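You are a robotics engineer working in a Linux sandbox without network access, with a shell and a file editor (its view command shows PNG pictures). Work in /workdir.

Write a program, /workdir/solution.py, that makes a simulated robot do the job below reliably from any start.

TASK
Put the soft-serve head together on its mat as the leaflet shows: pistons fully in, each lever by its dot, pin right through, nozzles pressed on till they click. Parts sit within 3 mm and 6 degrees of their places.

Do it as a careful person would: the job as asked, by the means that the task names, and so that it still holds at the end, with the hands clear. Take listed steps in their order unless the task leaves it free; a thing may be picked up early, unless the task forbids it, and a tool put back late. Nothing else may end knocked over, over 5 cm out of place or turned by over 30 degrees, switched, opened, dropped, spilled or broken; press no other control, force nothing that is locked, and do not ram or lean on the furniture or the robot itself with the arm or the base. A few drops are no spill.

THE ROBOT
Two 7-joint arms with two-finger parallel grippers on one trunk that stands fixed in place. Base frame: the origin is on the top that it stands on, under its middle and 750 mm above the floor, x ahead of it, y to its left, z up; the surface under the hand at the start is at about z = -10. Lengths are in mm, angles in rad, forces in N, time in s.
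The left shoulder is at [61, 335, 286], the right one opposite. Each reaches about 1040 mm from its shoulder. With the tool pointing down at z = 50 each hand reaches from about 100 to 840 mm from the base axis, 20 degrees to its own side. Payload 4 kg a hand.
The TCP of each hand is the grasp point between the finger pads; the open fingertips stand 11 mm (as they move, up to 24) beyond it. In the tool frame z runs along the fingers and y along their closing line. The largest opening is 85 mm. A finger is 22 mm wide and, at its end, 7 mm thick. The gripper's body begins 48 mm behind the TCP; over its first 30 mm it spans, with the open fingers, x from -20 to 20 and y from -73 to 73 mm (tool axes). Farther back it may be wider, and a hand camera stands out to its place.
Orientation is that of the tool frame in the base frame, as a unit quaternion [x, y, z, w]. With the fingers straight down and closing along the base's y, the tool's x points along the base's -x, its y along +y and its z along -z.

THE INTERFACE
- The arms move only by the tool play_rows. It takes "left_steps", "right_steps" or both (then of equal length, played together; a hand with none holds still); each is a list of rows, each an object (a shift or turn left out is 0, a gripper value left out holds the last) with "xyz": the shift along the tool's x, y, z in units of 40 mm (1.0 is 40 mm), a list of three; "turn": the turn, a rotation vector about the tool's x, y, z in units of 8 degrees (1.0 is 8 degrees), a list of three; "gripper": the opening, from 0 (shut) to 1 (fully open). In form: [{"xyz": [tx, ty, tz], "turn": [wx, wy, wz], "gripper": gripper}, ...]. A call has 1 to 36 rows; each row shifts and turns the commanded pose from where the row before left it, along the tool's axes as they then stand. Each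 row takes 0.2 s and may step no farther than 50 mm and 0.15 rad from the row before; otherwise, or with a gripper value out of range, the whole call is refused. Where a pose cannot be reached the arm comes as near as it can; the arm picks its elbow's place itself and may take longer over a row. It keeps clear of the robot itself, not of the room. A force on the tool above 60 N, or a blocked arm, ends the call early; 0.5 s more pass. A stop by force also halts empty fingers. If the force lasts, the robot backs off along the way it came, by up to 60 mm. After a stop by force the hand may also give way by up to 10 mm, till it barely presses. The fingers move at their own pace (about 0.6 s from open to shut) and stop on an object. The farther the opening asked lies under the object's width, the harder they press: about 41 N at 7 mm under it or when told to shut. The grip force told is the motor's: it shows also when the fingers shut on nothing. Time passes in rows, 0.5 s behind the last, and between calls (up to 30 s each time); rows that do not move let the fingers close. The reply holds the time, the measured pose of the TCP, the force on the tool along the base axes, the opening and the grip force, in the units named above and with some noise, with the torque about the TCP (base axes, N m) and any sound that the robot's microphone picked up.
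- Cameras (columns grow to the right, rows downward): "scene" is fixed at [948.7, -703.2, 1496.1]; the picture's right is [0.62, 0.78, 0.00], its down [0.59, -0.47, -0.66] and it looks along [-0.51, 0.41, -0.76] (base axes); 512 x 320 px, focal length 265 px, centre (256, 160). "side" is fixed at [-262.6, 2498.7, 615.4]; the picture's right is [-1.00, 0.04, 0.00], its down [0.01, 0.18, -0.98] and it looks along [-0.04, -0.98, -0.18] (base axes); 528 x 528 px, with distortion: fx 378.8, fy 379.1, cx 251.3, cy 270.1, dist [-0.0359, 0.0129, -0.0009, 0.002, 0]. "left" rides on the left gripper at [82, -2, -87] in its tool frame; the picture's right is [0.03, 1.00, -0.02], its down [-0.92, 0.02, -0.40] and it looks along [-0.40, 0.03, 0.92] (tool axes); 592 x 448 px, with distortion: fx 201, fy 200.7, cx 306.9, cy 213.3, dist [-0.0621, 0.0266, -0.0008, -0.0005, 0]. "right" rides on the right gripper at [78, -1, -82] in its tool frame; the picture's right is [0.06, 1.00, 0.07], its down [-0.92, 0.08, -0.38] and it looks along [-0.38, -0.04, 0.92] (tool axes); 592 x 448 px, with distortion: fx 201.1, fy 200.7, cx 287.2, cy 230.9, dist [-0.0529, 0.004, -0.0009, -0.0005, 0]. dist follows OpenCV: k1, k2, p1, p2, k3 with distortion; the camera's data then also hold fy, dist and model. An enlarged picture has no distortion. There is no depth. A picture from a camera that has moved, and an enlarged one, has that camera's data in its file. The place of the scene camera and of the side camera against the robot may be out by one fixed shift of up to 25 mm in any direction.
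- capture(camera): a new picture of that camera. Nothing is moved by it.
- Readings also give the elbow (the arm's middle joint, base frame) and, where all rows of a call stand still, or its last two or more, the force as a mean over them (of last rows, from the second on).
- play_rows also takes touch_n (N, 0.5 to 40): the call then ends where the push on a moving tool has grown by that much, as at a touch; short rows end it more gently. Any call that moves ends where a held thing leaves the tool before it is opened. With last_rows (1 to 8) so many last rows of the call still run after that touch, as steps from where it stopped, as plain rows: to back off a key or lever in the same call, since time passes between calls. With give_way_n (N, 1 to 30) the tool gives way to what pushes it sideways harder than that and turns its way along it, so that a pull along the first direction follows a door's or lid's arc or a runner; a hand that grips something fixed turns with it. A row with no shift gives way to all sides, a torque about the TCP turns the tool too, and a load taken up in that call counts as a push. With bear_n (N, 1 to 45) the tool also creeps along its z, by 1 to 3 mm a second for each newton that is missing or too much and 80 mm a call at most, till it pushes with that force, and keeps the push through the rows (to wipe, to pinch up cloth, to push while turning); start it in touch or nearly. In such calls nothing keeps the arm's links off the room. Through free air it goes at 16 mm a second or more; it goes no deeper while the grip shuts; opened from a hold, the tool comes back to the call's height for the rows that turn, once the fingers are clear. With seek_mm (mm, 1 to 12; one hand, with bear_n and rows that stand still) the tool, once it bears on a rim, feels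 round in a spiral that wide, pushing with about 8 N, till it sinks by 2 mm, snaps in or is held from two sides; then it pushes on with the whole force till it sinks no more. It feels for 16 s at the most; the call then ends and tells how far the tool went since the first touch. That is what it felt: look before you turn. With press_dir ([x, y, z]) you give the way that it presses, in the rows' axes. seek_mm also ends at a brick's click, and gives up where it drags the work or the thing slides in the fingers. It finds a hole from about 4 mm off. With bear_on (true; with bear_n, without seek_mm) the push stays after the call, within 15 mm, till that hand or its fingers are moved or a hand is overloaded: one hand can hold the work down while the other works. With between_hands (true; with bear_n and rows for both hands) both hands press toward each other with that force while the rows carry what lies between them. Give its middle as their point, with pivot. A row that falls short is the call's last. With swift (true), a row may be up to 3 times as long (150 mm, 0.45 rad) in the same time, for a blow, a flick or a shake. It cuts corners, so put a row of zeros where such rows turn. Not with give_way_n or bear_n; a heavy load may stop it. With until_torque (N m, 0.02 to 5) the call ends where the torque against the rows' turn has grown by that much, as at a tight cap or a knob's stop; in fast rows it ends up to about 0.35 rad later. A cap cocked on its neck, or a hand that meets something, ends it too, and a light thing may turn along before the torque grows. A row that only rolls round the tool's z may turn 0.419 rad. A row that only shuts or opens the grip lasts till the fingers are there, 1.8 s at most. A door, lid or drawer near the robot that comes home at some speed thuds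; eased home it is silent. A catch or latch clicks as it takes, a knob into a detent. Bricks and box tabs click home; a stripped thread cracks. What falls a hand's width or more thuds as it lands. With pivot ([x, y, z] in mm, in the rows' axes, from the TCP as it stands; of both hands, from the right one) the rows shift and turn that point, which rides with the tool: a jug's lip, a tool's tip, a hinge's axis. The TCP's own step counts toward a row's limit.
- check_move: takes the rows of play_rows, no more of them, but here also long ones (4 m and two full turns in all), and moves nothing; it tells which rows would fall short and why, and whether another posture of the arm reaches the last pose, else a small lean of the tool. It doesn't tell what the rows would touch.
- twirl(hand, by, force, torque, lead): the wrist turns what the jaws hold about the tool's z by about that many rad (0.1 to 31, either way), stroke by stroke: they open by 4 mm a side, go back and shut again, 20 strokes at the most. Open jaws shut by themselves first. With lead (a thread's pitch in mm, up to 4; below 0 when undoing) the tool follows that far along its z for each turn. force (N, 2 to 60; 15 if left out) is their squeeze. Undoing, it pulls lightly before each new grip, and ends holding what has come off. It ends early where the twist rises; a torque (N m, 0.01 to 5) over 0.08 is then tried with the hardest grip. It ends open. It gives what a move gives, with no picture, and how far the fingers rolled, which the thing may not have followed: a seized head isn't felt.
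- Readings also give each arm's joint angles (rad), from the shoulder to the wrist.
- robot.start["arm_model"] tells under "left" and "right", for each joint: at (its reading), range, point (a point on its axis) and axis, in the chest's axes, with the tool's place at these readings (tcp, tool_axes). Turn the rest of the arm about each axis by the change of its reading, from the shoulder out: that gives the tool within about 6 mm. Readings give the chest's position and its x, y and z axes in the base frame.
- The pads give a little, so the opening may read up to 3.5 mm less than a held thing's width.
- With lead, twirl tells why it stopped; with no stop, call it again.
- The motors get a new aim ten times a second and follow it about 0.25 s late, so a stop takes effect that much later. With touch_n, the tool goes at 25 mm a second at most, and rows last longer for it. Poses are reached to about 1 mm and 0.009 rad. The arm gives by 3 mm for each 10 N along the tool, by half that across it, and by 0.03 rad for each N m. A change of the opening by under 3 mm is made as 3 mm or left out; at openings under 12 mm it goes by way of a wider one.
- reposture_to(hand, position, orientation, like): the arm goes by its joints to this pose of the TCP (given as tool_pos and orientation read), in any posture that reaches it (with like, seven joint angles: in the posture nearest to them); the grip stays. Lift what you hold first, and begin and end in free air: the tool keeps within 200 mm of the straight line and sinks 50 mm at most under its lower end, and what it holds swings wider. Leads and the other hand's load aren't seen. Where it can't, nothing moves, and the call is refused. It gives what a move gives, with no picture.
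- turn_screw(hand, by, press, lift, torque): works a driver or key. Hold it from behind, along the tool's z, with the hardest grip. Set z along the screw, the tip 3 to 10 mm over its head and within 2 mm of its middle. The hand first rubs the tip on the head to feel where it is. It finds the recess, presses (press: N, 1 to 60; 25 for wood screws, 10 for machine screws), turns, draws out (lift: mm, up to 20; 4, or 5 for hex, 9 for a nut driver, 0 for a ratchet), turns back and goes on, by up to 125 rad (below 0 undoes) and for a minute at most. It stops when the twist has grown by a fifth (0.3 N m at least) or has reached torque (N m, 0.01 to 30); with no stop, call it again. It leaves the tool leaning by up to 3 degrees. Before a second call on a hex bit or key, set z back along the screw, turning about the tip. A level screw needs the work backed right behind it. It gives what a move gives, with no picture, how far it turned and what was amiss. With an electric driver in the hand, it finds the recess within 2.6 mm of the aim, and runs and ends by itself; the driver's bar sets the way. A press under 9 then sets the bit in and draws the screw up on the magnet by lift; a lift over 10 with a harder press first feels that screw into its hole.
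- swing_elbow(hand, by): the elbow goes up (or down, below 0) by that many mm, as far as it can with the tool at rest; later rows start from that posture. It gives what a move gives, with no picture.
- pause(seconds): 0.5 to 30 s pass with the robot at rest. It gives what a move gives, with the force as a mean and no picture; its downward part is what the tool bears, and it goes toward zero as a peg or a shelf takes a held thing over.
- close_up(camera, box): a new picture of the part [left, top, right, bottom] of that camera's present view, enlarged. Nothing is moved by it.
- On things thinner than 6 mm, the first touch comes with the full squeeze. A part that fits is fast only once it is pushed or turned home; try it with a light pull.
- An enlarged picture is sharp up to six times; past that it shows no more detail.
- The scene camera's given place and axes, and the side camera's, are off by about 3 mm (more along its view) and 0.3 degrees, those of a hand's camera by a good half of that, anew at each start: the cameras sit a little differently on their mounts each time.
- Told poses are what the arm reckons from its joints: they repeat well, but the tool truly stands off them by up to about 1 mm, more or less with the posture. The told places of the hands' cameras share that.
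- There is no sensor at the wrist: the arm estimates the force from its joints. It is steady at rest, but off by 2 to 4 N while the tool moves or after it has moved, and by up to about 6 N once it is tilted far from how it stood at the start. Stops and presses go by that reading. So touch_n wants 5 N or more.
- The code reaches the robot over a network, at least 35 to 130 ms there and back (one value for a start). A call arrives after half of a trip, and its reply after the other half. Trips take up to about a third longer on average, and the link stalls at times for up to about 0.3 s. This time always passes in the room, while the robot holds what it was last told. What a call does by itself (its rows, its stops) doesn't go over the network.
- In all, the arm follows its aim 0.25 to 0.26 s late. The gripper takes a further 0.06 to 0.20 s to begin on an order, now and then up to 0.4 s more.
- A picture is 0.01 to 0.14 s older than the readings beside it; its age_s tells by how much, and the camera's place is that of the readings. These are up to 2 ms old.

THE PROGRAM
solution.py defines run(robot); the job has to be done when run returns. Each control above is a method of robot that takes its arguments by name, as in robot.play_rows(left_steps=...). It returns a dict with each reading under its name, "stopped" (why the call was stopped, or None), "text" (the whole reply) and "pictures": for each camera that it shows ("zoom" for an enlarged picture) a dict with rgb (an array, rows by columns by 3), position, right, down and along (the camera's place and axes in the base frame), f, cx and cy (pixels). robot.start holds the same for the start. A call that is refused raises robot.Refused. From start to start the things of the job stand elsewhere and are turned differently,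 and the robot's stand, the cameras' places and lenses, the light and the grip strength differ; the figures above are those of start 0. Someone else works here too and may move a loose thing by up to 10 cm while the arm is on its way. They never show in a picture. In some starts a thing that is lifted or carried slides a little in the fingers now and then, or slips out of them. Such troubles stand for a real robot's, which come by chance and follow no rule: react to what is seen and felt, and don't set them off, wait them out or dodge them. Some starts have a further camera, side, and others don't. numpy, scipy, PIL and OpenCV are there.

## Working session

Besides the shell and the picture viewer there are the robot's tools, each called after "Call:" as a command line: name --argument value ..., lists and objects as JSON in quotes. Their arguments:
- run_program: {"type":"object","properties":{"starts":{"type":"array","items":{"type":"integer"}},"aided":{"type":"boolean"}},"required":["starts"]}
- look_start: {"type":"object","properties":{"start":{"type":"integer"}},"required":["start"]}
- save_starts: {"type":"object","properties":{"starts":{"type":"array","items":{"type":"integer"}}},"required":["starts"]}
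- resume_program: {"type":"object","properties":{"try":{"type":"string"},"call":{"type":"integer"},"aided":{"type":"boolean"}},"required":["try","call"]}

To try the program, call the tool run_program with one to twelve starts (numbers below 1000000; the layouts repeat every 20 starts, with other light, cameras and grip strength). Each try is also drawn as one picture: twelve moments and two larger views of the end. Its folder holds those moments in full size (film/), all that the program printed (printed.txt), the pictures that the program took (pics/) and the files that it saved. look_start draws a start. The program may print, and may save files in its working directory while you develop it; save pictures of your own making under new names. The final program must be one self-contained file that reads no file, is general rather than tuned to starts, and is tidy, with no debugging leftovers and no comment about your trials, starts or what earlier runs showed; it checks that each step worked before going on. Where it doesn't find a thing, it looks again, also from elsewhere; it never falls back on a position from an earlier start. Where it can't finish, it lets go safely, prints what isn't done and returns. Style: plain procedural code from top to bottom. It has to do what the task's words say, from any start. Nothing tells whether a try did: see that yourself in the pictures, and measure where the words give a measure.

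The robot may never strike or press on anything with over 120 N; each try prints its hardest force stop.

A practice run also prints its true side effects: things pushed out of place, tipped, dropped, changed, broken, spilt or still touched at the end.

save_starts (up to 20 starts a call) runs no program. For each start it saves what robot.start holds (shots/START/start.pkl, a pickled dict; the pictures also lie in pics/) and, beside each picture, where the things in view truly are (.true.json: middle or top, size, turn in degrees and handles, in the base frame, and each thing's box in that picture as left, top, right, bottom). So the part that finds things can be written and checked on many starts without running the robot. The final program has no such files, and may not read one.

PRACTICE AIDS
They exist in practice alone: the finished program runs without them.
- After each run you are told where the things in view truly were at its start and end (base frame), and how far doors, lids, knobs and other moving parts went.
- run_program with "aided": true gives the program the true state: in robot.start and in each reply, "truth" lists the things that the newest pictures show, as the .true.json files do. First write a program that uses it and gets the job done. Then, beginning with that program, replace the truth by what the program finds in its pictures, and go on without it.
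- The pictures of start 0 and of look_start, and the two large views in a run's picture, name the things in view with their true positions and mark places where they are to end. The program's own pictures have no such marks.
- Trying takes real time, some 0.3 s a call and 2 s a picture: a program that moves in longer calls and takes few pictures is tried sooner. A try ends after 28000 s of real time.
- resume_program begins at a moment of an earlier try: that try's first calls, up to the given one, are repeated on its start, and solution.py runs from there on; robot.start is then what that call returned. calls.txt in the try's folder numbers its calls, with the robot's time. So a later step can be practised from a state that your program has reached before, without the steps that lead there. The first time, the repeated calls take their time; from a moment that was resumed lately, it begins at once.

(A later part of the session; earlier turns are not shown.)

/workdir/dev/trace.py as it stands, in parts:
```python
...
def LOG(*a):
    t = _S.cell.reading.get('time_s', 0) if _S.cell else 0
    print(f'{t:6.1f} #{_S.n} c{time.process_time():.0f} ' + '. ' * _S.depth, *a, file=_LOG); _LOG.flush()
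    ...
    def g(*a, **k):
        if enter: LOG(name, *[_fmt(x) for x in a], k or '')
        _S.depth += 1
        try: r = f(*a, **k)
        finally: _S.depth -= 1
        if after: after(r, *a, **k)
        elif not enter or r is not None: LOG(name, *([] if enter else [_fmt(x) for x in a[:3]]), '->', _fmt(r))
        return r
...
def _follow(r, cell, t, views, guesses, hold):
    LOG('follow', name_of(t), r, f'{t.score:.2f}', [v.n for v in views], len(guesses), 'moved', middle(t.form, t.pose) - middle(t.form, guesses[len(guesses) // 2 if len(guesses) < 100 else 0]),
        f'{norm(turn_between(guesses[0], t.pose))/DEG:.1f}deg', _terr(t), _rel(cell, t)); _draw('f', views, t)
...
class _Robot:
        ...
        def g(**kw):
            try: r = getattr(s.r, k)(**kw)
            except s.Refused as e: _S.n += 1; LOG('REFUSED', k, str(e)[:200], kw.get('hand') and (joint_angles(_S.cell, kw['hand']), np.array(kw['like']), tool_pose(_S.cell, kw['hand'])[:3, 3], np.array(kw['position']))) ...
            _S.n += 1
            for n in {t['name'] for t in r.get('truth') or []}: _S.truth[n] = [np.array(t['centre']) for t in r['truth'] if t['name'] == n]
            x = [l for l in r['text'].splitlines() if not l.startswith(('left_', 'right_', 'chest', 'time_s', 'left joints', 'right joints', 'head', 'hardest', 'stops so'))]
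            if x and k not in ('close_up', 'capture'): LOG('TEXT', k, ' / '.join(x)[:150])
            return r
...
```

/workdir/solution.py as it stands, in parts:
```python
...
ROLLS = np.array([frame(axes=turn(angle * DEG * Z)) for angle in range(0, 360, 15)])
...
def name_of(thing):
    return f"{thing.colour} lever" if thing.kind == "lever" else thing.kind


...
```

```bash
cd /workdir && cat src/80_job.py src/85_survey.py dev/trace.py
```

```text
# ---------------------------------------------------------------- seating parts

PUSH_IN_GRIP = {"piston": 15, "nozzle": 46, "stopper": 15, "lever": 5, "pin": 0}
PUSH_HOME = {"piston": 46, "nozzle": 50, "stopper": 46, "lever": 12, "pin": 46}


def stroke_of(part):
    return STROKE[part.kind] * part.scale


def misfit(cell, part):
    """How far the part stands out of its seat, how far aside of it, and by how many degrees askew."""
    offset = inverse(seat_pose(cell, part)) @ part.pose
    askew = norm(turn_between(np.eye(4), offset)) if part.kind == "lever" else np.arccos(min(offset[2, 2], 1))
    return offset[2, 3], norm(offset[:2, 3]), askew / DEG


def has_entered(cell, part):
    out, aside, askew = misfit(cell, part)
    return out < stroke_of(part) - 2.5 and aside < 4 and askew < 12


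def check_seat(cell, part, views):
    """Measures how the part sits in the block, and whether it is home. Tells if it is in at all."""
    guesses = [advanced(seat_pose(cell, part), out) for out in np.arange(0, stroke_of(part), 1.5)]
    if not (follow(cell, part, views, guesses, CLOSE) and has_entered(cell, part)):
        return False
    out, aside, askew = misfit(cell, part)
    part.in_block = inverse(cell.block.pose) @ part.pose
    part.home = out < 1.6 and aside < 2.4 and askew < 4.5
    return True


def look_over(cell, parts):
    """Checks the seats of these parts with both cameras, from further sides if one doesn't show."""
    for azimuth, elevation in ((75, 55), (110, 45), (45, 70)):
        if parts:
            for hand in HANDS:
                side = cell.block.pose[:3, :3] @ slope_up(azimuth * SIDE[hand], elevation)
                watch(cell, hand, middle(cell.block.form, cell.block.pose), side, 250)
            views = look_at_head(cell, HANDS)
            parts = [part for part in parts if not check_seat(cell, part, views)]
    for part in parts:
        if part.pose is not None:
            print(lose(part, "is not in its seat"))


def far_side(cell, part):
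    """The face of the head that lies in line with the push that seats the part."""
    seat = shifted(seat_pose(cell, part), -18 * Z if part.kind == "pin" else 0)
    line = apply(seat, np.arange(-200, 0, 0.25)[:, None] * Z)
    inside = np.any([distance_to(t.form, t.pose, line) < 0 for t in [cell.block] + parts_in_block(cell)], 0)
    return frame(line[inside.argmax()], axes_along(-seat[:3, 2], Z))


def brace(cell, hand, part, other_tools, other_gap):
    """Sets shut fingertips behind the head, so that it can't slide while the other hand pushes the part in."""
    face = far_side(cell, part)
    tool = best_push(cell, hand, face, 0, [part], other_tools, other_gap)
    if tool is None:
        raise Setback(f"the {hand} hand can't get behind the block")
    on_block = inverse(cell.block.pose) @ tool
    set_gap(cell, hand, 0)
    join_other(cell, hand, off_face(tool, face[:3, 2]))
    look_at_head(cell, [hand])
    glide(cell, hand, shifted(cell.block.pose @ on_block, 5 * face[:3, 2]), 70)
    glide(cell, hand, shifted(cell.block.pose @ on_block, 0.3 * face[:3, 2]), 15)


def draw_off(cell, hand, outward):
    """Takes shut fingertips off a face and lifts them."""
    glide(cell, hand, shifted(cell.aim[hand], 6 * outward), 40)
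    glide(cell, hand, advanced(cell.aim[hand], -HOVER))


def feel_to(cell, hand, goal):
    """Goes slowly to a pose and stops at a touch. On a long way it checks that the block isn't pushed along."""
    start, block_was = cell.aim[hand], cell.block.pose
    stages = 1 + int(norm(goal[:3, 3] - start[:3, 3]) / 30)
    for left in range(stages - 1, -1, -1):
        if not glide(cell, hand, shifted(goal, (start - goal)[:3, 3] * left / stages), 16, touch_n=9) or not left:
            return
        look_at_head(cell, [hand])
        if norm(cell.block.pose[:3, 3] - block_was[:3, 3]) > 6:
            return


def press(cell, hand, way, force, farthest, rest):
    """Pushes on till something clicks or the force is reached, then eases off. Rest is the force read in free air."""
    start, clicks, gone = cell.aim[hand], cell.clicks, 0.0
    push = (rest - force_on(cell, hand)) @ way
    while push < force and gone < farthest + 0.35 * force and cell.clicks == clicks:
        gone += np.clip((force - push) / 6, 1, 3)
        glide(cell, hand, shifted(start, gone * way), 16)
        push = (rest - force_on(cell, hand)) @ way
    while push > 7 and gone > -8:
        gone -= push / 7
        glide(cell, hand, shifted(start, gone * way), 25)
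        push = (rest - force_on(cell, hand)) @ way


def tool_for(cell, part, placing, out):
    """The tool's pose at which the held part stands so far out of its seat."""
    return advanced(seat_pose(cell, part) @ placing.roll, out) @ inverse(part.in_hand)


def sight_part(cell, hands, part):
    """Measures the block, and the part that the first of the hands holds near its seat."""
    scene = np.vstack([skin_of(part), apply(seat_pose(cell, part), part.form.skin)])
    views = check_block(cell, [look_at(cell, hand, scene, 30) for hand in hands])
    check_grip(cell, hands[0], part, views)


def aim(cell, hands, part, placing):
    """Lines the held part up before its seat, by where the cameras see it against the block."""
    for _ in range(4):
        sight_part(cell, hands, part)
        before = part.pose
        glide(cell, hands[0], tool_for(cell, part, placing, stroke_of(part) + STANDOFF), 40)
        if moved(part.form, before, part.pose) < 2.5:
            return


def insert(cell, hand, part, placing):
    """Puts the held part into its seat, as far as the grip allows, and lets it go."""
    other, hands, outward = OTHER[hand], [hand], seat_pose(cell, part)[:3, 2]
    hover = shifted(tool_for(cell, part, placing, stroke_of(part) + 10), 25 * Z)
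    end = tool_for(cell, part, placing, placing.short)
    tools = [hover, end, advanced(end, -HOVER)]
    make_way(cell, hand, tools)
    reach(cell, hand, hover)
    sight_part(cell, hands, part)
    if part.kind in SEATING_HAND:
        brace(cell, other, part, tools, part.width + 12)
    elif watch(cell, other, apply(seat_pose(cell, part), stroke_of(part) * Z),
               SIDE[other] * cell.block.pose[:3, 1] + 0.5 * (Z + outward), 230):
        hands.append(other)
    for aside in (0, 0.7, -0.7, 1.4, -1.4):
        aim(cell, hands, part, placing)
        rest, shift = force_on(cell, hand), aside * seat_pose(cell, part)[:3, 0]
        glide(cell, hand, shifted(cell.aim[hand], shift))
        feel_to(cell, hand, shifted(tool_for(cell, part, placing, placing.short), shift))
        if has_entered(cell, part) and not placing.short:
            press(cell, hand, -outward, PUSH_IN_GRIP[part.kind], misfit(cell, part)[0] + 2, rest)
        sight_part(cell, hands, part)
        if has_entered(cell, part):
            break
        glide(cell, hand, tool_for(cell, part, placing, stroke_of(part) + STANDOFF), 30)
    else:
        raise Setback(f"the {name_of(part)} doesn't go in")
    part.in_block = inverse(cell.block.pose) @ part.pose
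    let_go(cell, hand, part.width + 12)
    if part.kind in SEATING_HAND:
        draw_off(cell, other, -outward)
    if not check_seat(cell, part, look_at_head(cell, hands, skin_of(part))):
        look_over(cell, [part])


def press_home(cell, part):
    """Presses a part that has entered its seat all the way in, with shut fingertips."""
    outward, out = seat_pose(cell, part)[:3, 2], max(misfit(cell, part)[0], 0)
    face = frame(apply(part.pose, part.form.skin[:, 2].max() * Z), seat_pose(cell, part)[:3, :3])
    hands = sorted(HANDS, key=lambda hand: -SIDE[hand] * (face[1, 3] + 1000 * outward[1]))
    pushes = ((hand, best_push(cell, hand, face, out, [part])) for hand in hands)
    hand, tool = next((push for push in pushes if push[1] is not None), (None, None))
    if hand is None:
        raise Setback(f"the fingers can't get at the {name_of(part)} to press it")
    hover, on_block = off_face(tool, outward), inverse(cell.block.pose) @ tool
    tools, sideways = [hover, tool, shifted(tool, -out * outward)], abs(outward[2]) < 0.5
    make_way(cell, hand, tools)
    set_gap(cell, hand, 0)
    reach(cell, hand, hover)
    if sideways:
        brace(cell, OTHER[hand], part, tools, 0)
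    look_at_head(cell, [hand])
    glide(cell, hand, shifted(cell.block.pose @ on_block, 5 * outward), 70)
    rest = force_on(cell, hand)
    feel_to(cell, hand, shifted(cell.block.pose @ on_block, -out * outward))
    press(cell, hand, -outward, PUSH_HOME[part.kind], out + 2, rest)
    draw_off(cell, hand, outward)
    if sideways:
        draw_off(cell, OTHER[hand], -outward)
    if not check_seat(cell, part, look_at_head(cell, [hand], skin_of(part))):
        look_over(cell, [part])


def fit_part(cell, part):
    """Takes the part, from wherever it now is, home into its seat."""
    if cell.block.pose is None:
        find_again(cell, cell.block)
        look_over(cell, parts_in_block(cell))
    if part.pose is None and norm(part.last_seen - seat_pose(cell, part)[:3, 3]) < 200:
        look_over(cell, [part])
    if part.pose is None:
        find_again(cell, part)
    if part.in_block is None:
        hand, placing = fetch(cell, part)
        insert(cell, hand, part, placing)
    if part.in_block is not None and not part.home:
        press_home(cell, part)


def withdraw(cell):
    """Lifts any hand that is close to something."""
    for hand in HANDS:
        points = surroundings(cell, [cell.held[hand]])
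        if cell.block.pose is None or spare_room(cell, hand, tool_pose(cell, hand), joint_angles(cell, hand), points) < 10:
            glide(cell, hand, shifted(cell.aim[hand], HOVER * Z), 60)


# ---------------------------------------------------------------- the job

def new_cell(robot):
    """All that is known of the robot and the things before it."""
    block, leaflet = new_thing("block"), new_thing("leaflet")
    cell = Record(robot=robot, reading=robot.start, table=-7.0, block=block, leaflet=leaflet,
                  things=[block, leaflet], parts=[], held=dict.fromkeys(HANDS), clicks=0,
                  mount={hand: np.zeros(6) for hand in HANDS},
                  camera={hand: camera_in_tool(robot.start, hand) for hand in HANDS})
    cell.aim = {hand: tool_pose(cell, hand) for hand in HANDS}
    return cell


def rise_to_overview(cell):
    for hand in HANDS:
        tool = tool_pose(cell, hand)
        glide(cell, hand, shifted(tool, max(0, 335 - tool[2, 3]) * Z), 200)
        glide(cell, hand, frame((490, 330 * SIDE[hand], 350), tool[:3, :3]), 200)
    for hand in HANDS:
        axes = tool_axes(heading(70 * DEG * SIDE[hand]), 32 * DEG, heading(100 * DEG * SIDE[hand]))
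        swing_to(cell, hand, postures(hand, [frame((560, 250 * SIDE[hand], 330), axes)])[0][0])


def read_dots(cell, views):
    """The colours of the dots on the block, along its x."""
    block = cell.block
    dots = apply(block.pose, block.scale * np.array([(x, -12, 48.2) for x in STATIONS]))
    seen = np.array([tint_of(sample(view.rgb, project(view, dots[None])))[0] for view in views
                     if len(visible(view, dots, [(block.form, block.pose)])) == 3]).reshape(-1, 3, 3)
    return min(itertools.permutations(COLOURS),
               key=lambda order: ((seen - [TINTS[colour][0] for colour in order]) ** 2).sum())


def list_parts(scale, colours):
    """The parts in the leaflet's order, each with its seat."""
    def part(kind, colour, origin, axis):
        return new_thing(kind, colour, scale, frame(scale * np.array(origin), axes_along(axis, X)))

    levers = [part("lever", colour, (x, 24, 48), Z) for x, colour in zip(STATIONS, colours)]
    return ([part("piston", "white", (x, -30, 24), Y) for x in STATIONS]
            + [part("nozzle", "black", (x, -36, 24), -Y) for x in STATIONS]
            + [part("stopper", "blue", (x, -15, 28.7), Z) for x in (-26, 26)]
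            + sorted(levers, key=lambda lever: COLOURS.index(lever.colour))
            + [part("pin", "steel", (-79, 28, 59), X)])


def survey_block(cell):
    """Finds the block and the leaflet, and from the block the job's size and the table's height."""
    block, pad_views = cell.block, []
    for hand in HANDS:
        pad_views.append(look_at(cell, hand, apply(tool_pose(cell, hand), PADS.skin), 6))
        pad_views[-1].screens = []
    calibrate(cell, pad_views, [])
    wides = [look_round(cell, hand) for hand in HANDS]
    if not find_level(cell, block, wides, block.last_seen, 300):
        find_again(cell, block)
    find_level(cell, cell.leaflet, wides, block.pose[:3, 3] - 180 * X, 260)
    views = [look_at(cell, hand, skin_of(block), 30) for hand in HANDS]
    for azimuth, elevation, distance, camera_side in ((115, 56, 250, 70), (60, 64, 220, -15)):
        for hand in HANDS:
            if watch(cell, hand, middle(block.form, block.pose), slope_up(azimuth * SIDE[hand], elevation),
                     distance, 2 * heading(camera_side * DEG * SIDE[hand])):
                views.append(look_at(cell, hand, skin_of(block), 25))
    size_block(cell, views)
    calibrate(cell, pad_views, views)
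    block.score = edge_score(views, block.form, block.pose)
    if block.score < 0.5:
        raise lose(block, "can't be made out")
    cell.table = block.pose[2, 3] - 6
    cell.parts = list_parts(block.scale, read_dots(cell, views))
    cell.things += cell.parts


def survey_parts(cell):
    """Finds the two drying boards and the parts on and about them."""
    for name, side, kinds in (("piston board", 1, ("piston", "pin")),
                              ("lever board", -1, ("nozzle", "stopper", "lever"))):
        board, place = new_thing(name, scale=cell.block.scale), apply(cell.block.pose, (30, 290 * side, 0))
        parts = [part for part in cell.parts if part.kind in kinds]
        for part in parts:
            part.last_seen = place
        cell.things.append(board)
        search(cell, [board] + parts, place)


def assemble(cell):
    """Fits the parts in their order, and looks the head over before the levers, before the pin and at the end."""
    attempts = collections.Counter()
    while part := next((part for part in cell.parts if not part.home), None):
        attempts[id(part)] += 1
        if attempts[id(part)] > 4:
            return
        try:
            if holder_of(cell, part) and attempts[id(part)] % 2:
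                lay_down(cell, holder_of(cell, part), part)
            fit_part(cell, part)
            if part.home and any(part is cell.parts[i] for i in (7, 10, 11)):
                look_over(cell, parts_in_block(cell))
        except Setback as setback:
            print(setback)
            withdraw(cell)


def run(robot):
    cell = new_cell(robot)
    rise_to_overview(cell)
    survey_block(cell)
    survey_parts(cell)
    assemble(cell)
    for hand in HANDS:
        stand_aside(cell, hand)
    undone = [name_of(part) for part in cell.parts if not part.home]
    print("Not done: " + ", ".join(undone) if undone else "The head is put together.")


# ======== development tracing
import pickle, time, traceback
np.set_printoptions(precision=2, suppress=True, linewidth=200)
_LOG = open('log.txt', 'w'); _S = Record(depth=0, cell=None, n=0, truth={}, k=0)
def LOG(*a):
    t = _S.cell.reading.get('time_s', 0) if _S.cell else 0
    print(f'{t:6.1f} #{_S.n} c{time.process_time():.0f} ' + '. ' * _S.depth, *a, file=_LOG); _LOG.flush()
def _fmt(a):
    if isinstance(a, Record):
        if hasattr(a, 'robot'): return ''
        if hasattr(a, 'kind'): return name_of(a)
        if hasattr(a, 'rgb'): return 'view'
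        return '{' + ' '.join(f'{k}={_fmt(v)}' for k, v in vars(a).items()) + '}'
    if isinstance(a, np.ndarray):
        return f'<{np.round(a[:3,3],1)} z{a[:3,2]} x{a[:3,0]}>' if a.shape == (4, 4) else str(a) if a.size < 8 else f'arr{a.shape}'
    if isinstance(a, (list, tuple)): return '[' + ' '.join(map(_fmt, a)) + ']' if len(a) < 4 else f'list{len(a)}'
    return f'{a:.2f}' if isinstance(a, float) else str(a)
def _wrap(name, enter=True, after=None):
    if name not in globals(): return
    f = globals()[name]
    def g(*a, **k):
        if enter: LOG(name, *[_fmt(x) for x in a], k or '')
        _S.depth += 1
        try: r = f(*a, **k)
        finally: _S.depth -= 1
        if after: after(r, *a, **k)
        elif not enter or r is not None: LOG(name, *([] if enter else [_fmt(x) for x in a[:3]]), '->', _fmt(r))
        return r
    globals()[name] = g
def _terr(t):
    n = {'pin': 'pivot pin', 'nozzle': 'star nozzle', 'stopper': 'air bleed stopper', 'block': 'dispenser block'}.get(t.kind, name_of(t))
    if t.pose is None or n not in _S.truth: return ''
    c = middle(t.form, t.pose); return 'err' + str(min((c - x for x in _S.truth[n]), key=norm))
def _draw(tag, views, thing):
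    if thing.pose is None: return
    for i, view in enumerate(views):
        im = getattr(view, 'im', None)
        if im is None: im = view.im = view.rgb[:, :, ::-1].copy()
        P, D, W = outline(thing.form, thing.pose, view.pose[:3, 3]); P = P[W > 0]
        for p in project(view, P[visible(view, P, [(thing.form, thing.pose)])]):
            cv2.circle(im, tuple(int(x) for x in np.round(p * 16)), 12, (255, 0, 255) if thing.seat is not None else (255, 128, 0), -1, cv2.LINE_AA, 4)
        cv2.imwrite(f'o{view.n:04d}.jpg', im, [cv2.IMWRITE_JPEG_QUALITY, 80])
def _rel(cell, t):
    if t.seat is None or t.pose is None or cell.block.pose is None: return ''
    r = inverse(seat_pose(cell, t)) @ t.pose
    return f'seat{r[:3,3]} tilt{r[:2,2]/DEG}' + (f' roll{r[1,0]/DEG:.1f}' if t.kind == 'lever' else '') if norm(r[:2, 3]) < 25 else ''
def _follow(r, cell, t, views, guesses, hold):
    LOG('follow', name_of(t), r, f'{t.score:.2f}', [v.n for v in views], len(guesses), 'moved', middle(t.form, t.pose) - middle(t.form, guesses[len(guesses) // 2 if len(guesses) < 100 else 0]),
        f'{norm(turn_between(guesses[0], t.pose))/DEG:.1f}deg', _terr(t), _rel(cell, t)); _draw('f', views, t)
def _recognise(r, cell, t, ss):
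    if getattr(t, 'score', None) is not None:
        LOG('recognise', name_of(t), f'{t.score:.2f}', [s.view.n for s in ss], _fmt(t.pose), _terr(t)); _draw('r', [s.view for s in ss], t); t.score = None
def _glide(r, cell, hand, goal, *a, **k):
    if k or not r or (a and a[0] in (16, 25)):
        A = cell.block.pose[:3, :3] if cell.block.pose is not None else np.eye(3)
        LOG('glide', hand, *a, *k.values(), r, 'off', (tool_pose(cell, hand)[:3, 3] - goal[:3, 3]) @ A, 'F', force_on(cell, hand) @ A, 'oth', force_on(cell, OTHER[hand]) @ A,
            _rel(cell, cell.held[hand]) if cell.held[hand] else (tool_pose(cell, hand)[:3, 3] @ A).round(1))
def _view(v, *a): v.n = _S.n
def _cell(c, robot): _S.cell = c; c.robot = _Robot(robot)
class _Robot:
    def __init__(s, r): s.r = r; s.start = r.start; s.Refused = r.Refused
    def __getattr__(s, k):
        def g(**kw):
            try: r = getattr(s.r, k)(**kw)
            except s.Refused as e: _S.n += 1; LOG('REFUSED', k, str(e)[:200], kw.get('hand') and (joint_angles(_S.cell, kw['hand']), np.array(kw['like']), tool_pose(_S.cell, kw['hand'])[:3, 3], np.array(kw['position']))); raise
            _S.n += 1
            for n in {t['name'] for t in r.get('truth') or []}: _S.truth[n] = [np.array(t['centre']) for t in r['truth'] if t['name'] == n]
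            x = [l for l in r['text'].splitlines() if not l.startswith(('left_', 'right_', 'chest', 'time_s', 'left joints', 'right joints', 'head', 'hardest', 'stops so'))]
            if x and k not in ('close_up', 'capture'): LOG('TEXT', k, ' / '.join(x)[:150])
            return r
        return g
for _n in 'search find_again pick_up hand_over lay_down aim let_go press_home brace insert fit_part withdraw look_over press'.split(): _wrap(_n)
for _n in 'best_pick find_level close_on stand_aside best_push'.split(): _wrap(_n, False)
_wrap('follow', False, _follow); _wrap('recognise', False, _recognise); _wrap('glide', False, _glide); _wrap('hand_view', False, _view); _wrap('new_cell', False, _cell)
_wrap('grab', False, lambda r, c, h, p: LOG('grab', h, p.width)); _wrap('lose', False, lambda r, p, w: LOG('LOSE', r))
_wrap('survey_block', False, lambda r, c: LOG('block', _fmt(c.block.pose), f'{c.block.scale*166:.1f} {c.block.score:.2f}', _terr(c.block), c.mount))
import io
_EV = open('events.pkl', 'wb'); _FORMS = {}
class _P(pickle.Pickler):
    def persistent_id(s, o):
        if isinstance(o, _Robot): return ('none',)
        if isinstance(o, dict) and 'time_s' in o and 'text' in o: return ('plain', {k: v for k, v in o.items() if k not in ('pictures', 'text', 'truth')})
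        if isinstance(o, Record):
            if hasattr(o, 'rgb'): return ('view', {k: v for k, v in vars(o).items() if k not in ('rgb', 'slopes', 'im', 'free')})
            if hasattr(o, 'skin'): return ('form', _FORMS.get(id(o)))
def _snap(name):
    f = globals()[name]
    def g(*a, **k):
        b = io.BytesIO(); _P(b).dump((a, k)); pickle.dump((name, _S.n, dict(_S.truth), b.getvalue()), _EV); _EV.flush()
        return f(*a, **k)
    globals()[name] = g
for _n in 'find_level size_block calibrate recognise follow best_pick best_placing best_handover best_push best_brace best_rest travel read_dots shortfall'.split():
    if _n in globals(): _snap(_n)
_wrap('gripper_shape', False, lambda r, gap: _FORMS.__setitem__(id(r), gap))
_wrap('as_view', False, lambda v, p, *a: setattr(v, 'key', (tuple(float(x) for x in p['position']), float(p['f']), float(p['cx']), float(p['cy']), p.get('age_s'))))
def _main(f):
    def run(robot):
        try: f(robot)
        except Exception: LOG('CRASH', traceback.format_exc()); raise
    return run
run = _main(run)
```

```bash
cd /workdir && cat dev/mock.py dev/h1.py dev/h2.py dev/par.sh dev/ev.py dev/ed.py dev/mkcells.py
```

```text
import sys, glob, os
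os.makedirs('/tmp/m' + sys.argv[1], exist_ok=True); os.chdir('/tmp/m' + sys.argv[1])
for f in sorted(glob.glob('/workdir/src/*.py')): exec(compile(open(f).read(), f, 'exec'))
look_at = lambda c, h, *a: Record(n=0, pose=np.eye(4))
def follow(cell, t, views, guesses, hold): t.score = .7; return t.pose is not None
fit_pose = lambda v, f, p, *a, **k: p
_press = press
def press(cell, hand, way, *a):
    cell.clicks += 1
    if not cell.held[hand]:
        p = min(parts_in_block(cell), key=lambda p: p.home); p.pose = seat_pose(cell, p); p.in_block = p.seat
def search(cell, things, *a):
    for t in things: t.pose = getattr(t, 'was', None)
_lose = lose
def lose(t, why): t.was = t.pose; return _lose(t, why)
look_round = lambda c, h: Record(rgb=np.full((9, 9, 3), 140, np.uint8), free=np.ones((9, 9), np.float32), grey=np.float32([0, 0, 4.97]), lens=np.array([[0, 0, 4], [0, 0, 4], [0, 0, 1.]]), pose=frame(-1000 * Z))
exec(compile(open('/workdir/dev/trace.py').read().replace("if _n in globals(): _snap(_n)", "pass"), 'trace', 'exec'))
_draw = lambda *a: None
class Fake:
    class Refused(Exception): pass
    def __init__(s, rd): s.rd = s.start = dict(rd, text='', stopped=None, time_s=0)
    def put(s, h, T, q):
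        s.rd = dict(s.rd); s.rd.update({h + '_tool_pos': T[:3, 3], h + '_orientation': Rotation.from_matrix(T[:3, :3]).as_quat(), h + '_joint angles': q, h + '_elbow': forward(h, q)[1]}); return s.rd
    def reposture_to(s, hand, position, orientation, like):
        s.rd['time_s'] += 0.6 + 2.4 * np.abs(np.array(like) - s.rd[hand + '_joint angles']).max(); return s.put(hand, forward(hand, np.array(like))[0], np.array(like))
    def play_rows(s, **k):
        for h in HANDS:
            if h + '_steps' in k:
                T = tool_pose(Record(reading=s.rd), h); s.rd['time_s'] += .6
                for r in k[h + '_steps']:
                    assert norm(r.get('xyz', [0])) <= 1.25; s.rd['time_s'] += .2
                    T = T @ frame(40 * np.array(r.get('xyz', (0, 0, 0))), turn(8 * DEG * np.array(r.get('turn', (0, 0, 0)))))
                    if 'gripper' in r: s.rd[h + '_finger_gap'] = max(85 * r['gripper'], W[0])
                q, st = postures(h, [T])
                if np.isinf(st[0]): LOG('OUT OF REACH', h, q)
                s.put(h, T, q[0])
        return s.rd
W = [0]; _close = close_on
def close_on(cell, hand, part, tool, width): W[0] = width; r = _close(cell, hand, part, tool, width); W[0] = 0; return r
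COUNT = collections.Counter()
for n in 'hand_over lay_down press_home'.split(): _wrap(n, False, lambda r, c, *a, n=n: COUNT.update([n[0] + ':' + a[-1].kind[:3]]))
if os.environ.get("HOOK"): exec(open("/workdir/dev/" + os.environ["HOOK"] + ".py").read())
files = sorted(glob.glob('/workdir/dev/cells/*'), key=lambda f: int(os.path.basename(f)))
files = ['/workdir/dev/cells/' + x for x in sys.argv[2:]] or files
for f in files[int(sys.argv[1])::2]:
    d = pickle.load(open(f, 'rb')); camera_in_tool = lambda s, h: d['camera'][h]; _LOG = open('/tmp/mock' + os.path.basename(f), 'w'); COUNT.clear(); t0 = time.process_time()
    cell = new_cell(Fake(d['reading'])); cell.table = d['table']; cell.parts = list_parts(d['things'][0][2], COLOURS); cell.things += cell.parts + [new_thing(t[0]) for t in d['things'][14:]]
    for t, (k, c, s, p) in zip(cell.things, d['things']): resize(t, s); t.pose = p
    said = []; _print = print; print = lambda *a, **k: _print(*a, **k) if k else said.append(a[0])
    assemble(cell)
    print = _print
    print(os.path.basename(f), sum(p.home for p in cell.parts), f"{cell.reading['time_s']:.0f}s #{_S.n} cpu{time.process_time()-t0:.0f}", dict(COUNT), dict(collections.Counter(map(str, said))), flush=True); _S.n = 0
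_bp=best_push
def best_push(cell, hand, face, stroke=0, but=(), other_tools=(), other_gap=0):
    r=_bp(cell,hand,face,stroke,but,other_tools,other_gap)
    if r is None:
        B=inverse(cell.block.pose)
        _print('face',_fmt(B@face),'other',[_fmt(B@t) for t in other_tools[1:2]])
        touches = [tool_on_axis(0, angle, flip, -11 * flip, 0, 0) for angle in (25, 40, 55, 70, 82) for flip in (1, -1)]
        tools = (face @ ROLLS[:, None] @ np.array(touches)).reshape(-1, 4, 4)
        way = [frame(-share * stroke * face[:3, 2]) for share in (0, 0.5, 1)]
        costs = np.max([awkwardness(hand, move @ tools) for move in way + [frame(HOVER * Z)]], 0)
        points = surroundings(cell, but, near=face)
        others = np.reshape([apply(pose, gripper_shape(round(other_gap)).skin) for pose in other_tools], (-1, 3))
        _print(hand,np.isfinite(costs).sum(),face[:3,3])
        for tool in tools[np.argsort(costs)[:min(5,np.isfinite(costs).sum())]]:
            poses = [move @ shifted(tool, 2 * face[:3, 2]) for move in way + [frame(HOVER * Z)]]
            _print(_fmt(B@tool),np.array([min(clearance(cell, gripper_shape(0), pose, points, 2) for pose in poses),min(clearance(cell, gripper_shape(0), pose, others, 22, floor=False) for pose in poses)]),all(arm_fits(cell, hand, pose, other) for pose in poses for other in [None, *other_tools]))
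        if other_tools or hand=='right': sys.exit()
    return r
_bp=best_pick
def best_pick(cell, part):
    r=_bp(cell,part)
    if r is None:
        _print(name_of(part),_fmt(part.pose),'low',lowest(part.form,part.pose)-cell.table,'board',_fmt(inverse(cell.things[-1].pose)@part.pose))
        why=collections.Counter()
        for g in grips_of(part):
            for R in ROLLS:
                tool=R@g.tool; pose=part.pose@tool
                if pose[2,2]>-.5: continue
                floor=max(cell.table, lowest(part.form, part.pose)); opened, closed = gripper_shape(round(g.width + 7)), gripper_shape(round(g.width)); w=[]
                if min(lowest(closed, pose), lowest(opened, pose)) < floor + 1: w.append('floor')
                if distance_to(opened, tool, part.form.skin).min() < 1.5: w.append('selfo')
                if (distance_to(closed, tool, part.form.skin) < -1.5).any(): w.append('selfc')
                for thing in known(cell, [part]):
                    wanted = {"lever board": 0.7, "piston board": 0.7, "leaflet": 12, "block": 2}.get(thing.kind, -3)
                    if any(clearance(cell, form, pose, skin_of(thing), wanted + 1, floor=False) < wanted for form in (opened, closed)): w.append(name_of(thing))
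                if not any(arm_fits(cell,h,pose) for h in HANDS): w.append('arm')
                why[' '.join(w)]+=1
        _print(sorted(why.items(),key=lambda x:len(x[0]))[:6]); sys.exit()
    return r
export OMP_NUM_THREADS=1 OPENBLAS_NUM_THREADS=1; cd /workdir; f=$1; shift; (python dev/$f.py 0 "$@" > /tmp/a.txt 2>&1 & python dev/$f.py 1 "$@" > /tmp/b.txt 2>&1; wait); cat /tmp/a.txt /tmp/b.txt | sed 's/np.float64//g;s/array//g'
import sys, pickle, glob, time, io, json, os; sys.path.insert(0, '/workdir/dev')
for f in sorted(glob.glob('/workdir/src/*.py')): exec(compile(open(f).read(), f, 'exec'))
from mont import mont
np.set_printoptions(precision=2, suppress=True, linewidth=190)
@functools.lru_cache(4)
def pics(run):
    out = {}
    for f in glob.glob(run + '/pics/*.json'):
        if 'true' in f: continue
        p = json.load(open(f)); out[tuple(p['position']), p['f'], p['cx'], p['cy'], p.get('age_s')] = (f[:-4] + 'png', p)
    return out
class U(pickle.Unpickler):
    def persistent_load(s, p):
        if p[0] == 'none': return None
        if p[0] == 'plain': return p[1]
        if p[0] == 'form': return None if p[1] is None else gripper_shape(p[1])
        f, pic = pics(s.run)[p[1]['key']]; v = as_view(dict(pic, rgb=cv2.imread(f)[:, :, ::-1])); vars(v).update(p[1]); s.views.append(v); return v
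def events(run, *names):
    run = run if os.path.isdir(run) else '/workdir/runs/' + run
    out, f = [], open(run + '/events.pkl', 'rb')
    while True:
        try: name, n, truth, b = pickle.load(f)
        except Exception: return out
        def load(b=b):
            global look
            u = U(io.BytesIO(b)); u.run = run; u.views = []; a, k = u.load()
            for t in a[0].things + [x for x in a if hasattr(x, 'kind')]: resize(t, t.scale)
            for v in u.views:
                if hasattr(v, 'grey'): keep = look; look = lambda c, h: v; look_round(a[0], v.hand); look = keep
            return a
        if not names or name in names: out.append(Record(name=name, n=n, truth=truth, load=load))
NAMES = {'pin': 'pivot pin', 'nozzle': 'star nozzle', 'stopper': 'air bleed stopper', 'block': 'dispenser block'}
def terr(t, truth, pose=None):
    pose = t.pose if pose is None else pose; n = NAMES.get(t.kind, name_of(t))
    if pose is None or n not in truth: return np.full(3, np.nan)
    return min((middle(t.form, pose) - x for x in truth[n]), key=norm)
def draw(view, items, im=None, r=14):
    if im is None: im = view.rgb[:, :, ::-1].copy()
    for form, pose in items:
        P, D, W = outline(form, pose, view.pose[:3, 3]); P = P[W > 0]; W = W[W > 0]; k = visible(view, P, items)
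        for p, w in zip(project(view, P[k]), W[k]):
            cv2.circle(im, tuple(int(x) for x in np.round(p * 16)), r, (255, 0, 255) if w > .5 else (255, 128, 0), -1, cv2.LINE_AA, 4)
    return im
def runs(*ns): return [r for n in ns for r in sorted(glob.glob(f'/workdir/runs/{n:03d}_start*'), key=lambda r: int(r.split('start')[1]))]
def sub(p, a, b, n=1):
    p = '/workdir/src/' + p; s = open(p).read(); assert s.count(a) >= 1, (p, a); assert n == 0 or s.count(a) == n, (p, a, s.count(a)); open(p, 'w').write(s.replace(a, b))
def redef(p, name, new):
    import re
    p = '/workdir/src/' + p; s = open(p).read(); a = s.index(f'def {name}(')
    m = re.search(r'\n\n\n(?=\S)|\n*\Z', s[a:]); b = a + m.start()
    open(p, 'w').write(s[:a] + new.strip('\n') + s[b:] if new else s[:a] + s[a + m.end():])
exec(open('/workdir/dev/ev.py').read())
os.makedirs('dev/cells',exist_ok=True)
for r in runs(*map(int,sys.argv[2:]))[int(sys.argv[1])::2]:
    es=events(r,'best_pick')
    if es: cell=es[0].load()[0]
    else:
        es=events(r,'recognise')
        if not es: continue
        cell,p,ss=es[-1].load(); recognise(cell,p,ss)
    if missing(cell.things): print(r,'missing'); continue
    pickle.dump(dict(things=[(t.kind,t.colour,t.scale,t.pose) for t in cell.things],table=cell.table,camera=cell.camera,reading=cell.reading),open('dev/cells/'+r.split('start')[1],'wb'))
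```

```bash
cd /workdir && python - <<'E'
s=open('dev/trace.py').read()
s=s.replace("def _follow(r, cell, t, views, guesses, hold):\n","def _follow(r, cell, t, views, guesses, hold):\n    if t.pose is None: return LOG('follow', name_of(t), r, f'{t.score:.2f}', [v.n for v in views])\n")
open('dev/trace.py','w').write(s)
s=open('dev/h2.py').read()
s=s.replace("for R in ROLLS:\n                tool=R@g.tool; pose","for tool in g.tools:\n                pose")
open('dev/h2.py','w').write(s)
E
cat src/*.py dev/trace.py > solution.py; python -c "import solution"
```

```text
(no output)
```

Call:
run_program --starts '[25,36]' --aided true

```text
start 25: the program ran to its end; ended at 906 s after 661 calls; force stops 0; side effects: none; picture: runs/016_start25/film.png
truly, at the start (base frame, mm): piston middle [609.0, 226.0, 24.0], turned 165.0 degrees; piston middle [535.0, 246.0, 24.0], turned -15.0 degrees; piston middle [464.0, 265.0, 24.0], turned 165.0 degrees; pivot pin middle [563.0, 350.0, 24.0], turned -105.0 degrees; brown lever middle [549.0, -287.0, 26.0], turned 129.0 degrees; yellow lever middle [734.0, -393.0, 10.0], turned 73.0 degrees; pink lever middle [597.0, -301.0, 15.0], turned -149.0 degrees; air bleed stopper middle [540.0, -416.0, 25.0], turned 160.0 degrees; air bleed stopper middle [767.0, -255.0, 15.0], turned -73.0 degrees; star nozzle middle [682.0, -205.0, 26.0], turned -79.0 degrees; star nozzle middle [609.0, -222.0, 26.0], turned -62.0 degrees; star nozzle middle [536.0, -239.0, 26.0], turned -43.0 degrees; soft-serve head leaflet middle [303.0, -109.0, 130.0], turned 110.0 degrees; dispenser block middle [566.0, -40.0, 37.0], turned 9.0 degrees; rubber bar mat middle [562.0, -18.0, 0.0], turned 99.0 degrees; lever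 drying board middle [627.0, -286.0, 17.0], turned 103.0 degrees
truly, at the end (base frame, mm): piston middle [615.0, -22.0, 27.0], turned 8.0 degrees; piston middle [511.0, -36.0, 27.0], turned 8.0 degrees; piston middle [563.0, -29.0, 27.0], turned 8.0 degrees; pivot pin middle [563.0, 350.0, 24.0], turned -105.0 degrees; brown lever middle [549.0, -287.0, 26.0], turned 129.0 degrees; yellow lever middle [734.0, -393.0, 10.0], turned 72.0 degrees; pink lever middle [597.0, -301.0, 15.0], turned -149.0 degrees; air bleed stopper middle [540.0, -416.0, 25.0], turned 160.0 degrees; air bleed stopper middle [767.0, -255.0, 15.0], turned -73.0 degrees; star nozzle middle [682.0, -205.0, 26.0], turned -79.0 degrees; star nozzle middle [523.0, -104.0, 28.0], turned 24.0 degrees; star nozzle middle [536.0, -239.0, 26.0], turned -43.0 degrees; piston drying board middle [545.0, 280.0, 12.0], turned 75.0 degrees; lever drying board middle [627.0, -286.0, 17.0], turned 103.0 degrees
the piston slipped out of the fingers
the nozzle is not in its seat
the nozzle is not to be seen
the nozzle lies where the fingers can't get at it
the nozzle lies where the fingers can't get at it
Not done: nozzle, nozzle, nozzle, stopper, stopper, brown lever, yellow lever, pink lever, pin

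start 36: the program crashed; ended at 221 s after 153 calls; force stops 0; side effects: none; picture: runs/016_start36/film.png
truly, at the start (base frame, mm): piston middle [703.0, 470.0, 17.0], turned -153.0 degrees; piston middle [637.0, 436.0, 17.0], turned -153.0 degrees; piston middle [572.0, 403.0, 17.0], turned -153.0 degrees; pivot pin middle [587.0, 529.0, 17.0], turned -63.0 degrees; brown lever middle [492.0, -128.0, 8.0], turned 62.0 degrees; yellow lever middle [714.0, -179.0, 8.0], turned -89.0 degrees; pink lever middle [615.0, -99.0, 49.0], turned -10.0 degrees; air bleed stopper middle [665.0, -74.0, 18.0], turned -95.0 degrees; air bleed stopper middle [570.0, -208.0, 8.0], turned 24.0 degrees; star nozzle middle [704.0, -41.0, 19.0], turned 71.0 degrees; star nozzle middle [632.0, -28.0, 19.0], turned 75.0 degrees; star nozzle middle [558.0, -15.0, 19.0], turned -12.0 degrees; piston drying board middle [621.0, 466.0, 5.0], turned 117.0 degrees; dispenser block middle [592.0, 154.0, 30.0], turned -6.0 degrees; rubber bar mat middle [594.0, 173.0, -7.0], turned 84.0 degrees; soft-serve head leaflet middle [300.0, 88.0, 123.0], turned 92.0 degrees
truly, at the end (base frame, mm): piston middle [703.0, 472.0, 17.0], turned -153.0 degrees; piston middle [637.0, 438.0, 17.0], turned -153.0 degrees; piston middle [558.0, 309.0, 19.0], turned -12.0 degrees; pivot pin middle [588.0, 531.0, 17.0], turned -63.0 degrees; brown lever middle [492.0, -128.0, 8.0], turned 62.0 degrees; yellow lever middle [714.0, -179.0, 8.0], turned -89.0 degrees; pink lever middle [615.0, -99.0, 49.0], turned -10.0 degrees; air bleed stopper middle [665.0, -74.0, 18.0], turned -95.0 degrees; air bleed stopper middle [570.0, -208.0, 8.0], turned 24.0 degrees; star nozzle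 middle [704.0, -41.0, 19.0], turned 71.0 degrees; star nozzle middle [632.0, -28.0, 19.0], turned 75.0 degrees; star nozzle middle [558.0, -15.0, 19.0], turned -12.0 degrees; dispenser block middle [603.0, 271.0, 29.0], turned -11.0 degrees; rubber bar mat middle [594.0, 173.0, -7.0], turned 84.0 degrees; piston drying board middle [622.0, 469.0, 5.0], turned 117.0 degrees; soft-serve head leaflet middle [300.0, 88.0, 123.0], turned 92.0 degrees
the block is no longer where it stood
the piston doesn't sit in the fingers as thought
Traceback (most recent call last):
  File "solution.py", line 1835, in assemble
    fit_part(cell, part)
    ~~~~~~~~^^^^^^^^^^^^
  File "solution.py", line 1878, in g
    try: r = f(*a, **k)
             ~^^^^^^^^^
  File "solution.py", line 1726, in fit_part
    hand, placing = fetch(cell, part)
                    ~~~~~^^^^^^^^^^^^
  File "solution.py", line 1523, in fetch
    check_grip(cell, hand, part, [look_at(cell, hand, skin_of(part))])
    ~~~~~~~~~~^^^^^^^^^^^^^^^^^^^^^^^^^^^^^^^^^^^^^^^^^^^^^^^^^^^^^^^^
  File "solution.py", line 1474, in check_grip
    raise Setback(f"the {name_of(part)} doesn't sit in the fingers as thought")
<run_path>.Setback: the piston doesn't sit in the fingers as thought

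During handling of the above exception, another exception occurred:

Traceback (most recent call last):
  File "solution.py", line 1953, in run
    try: f(robot)
         ~^^^^^^^
  File "solution.py", line 1848, in run
    assemble(cell)
    ~~~~~~~~^^^^^^
  File "solution.py", line 1840, in assemble
    withdraw(cell)
    ~~~~~~~~^^^^^^
  File "solution.py", line 1878, in g
    try: r = f(*a, **k)
             ~^^^^^^^^^
  File "solution.py", line 1737, in withdraw
    glide(cell, hand, shifted(cell.aim[hand], HOVER * Z), 60)
    ~~~~~^^^^^^^^^^^^^^^^^^^^^^^^^^^^^^^^^^^^^^^^^^^^^^^^^^^^
  File "solution.py", line 1878, in g
    try: r = f(*a, **k)
             ~^^^^^^^^^
  File "solution.py", line 680, in glide
    return note(cell, cell.robot.play_rows(**{hand + "_steps": rows}, **stops), hand, goal)
  File "solution.py", line 668, in note
    raise lose(part, "slipped out of the fingers")
<run_path>.Setback: the piston slipped out of the fingers
```

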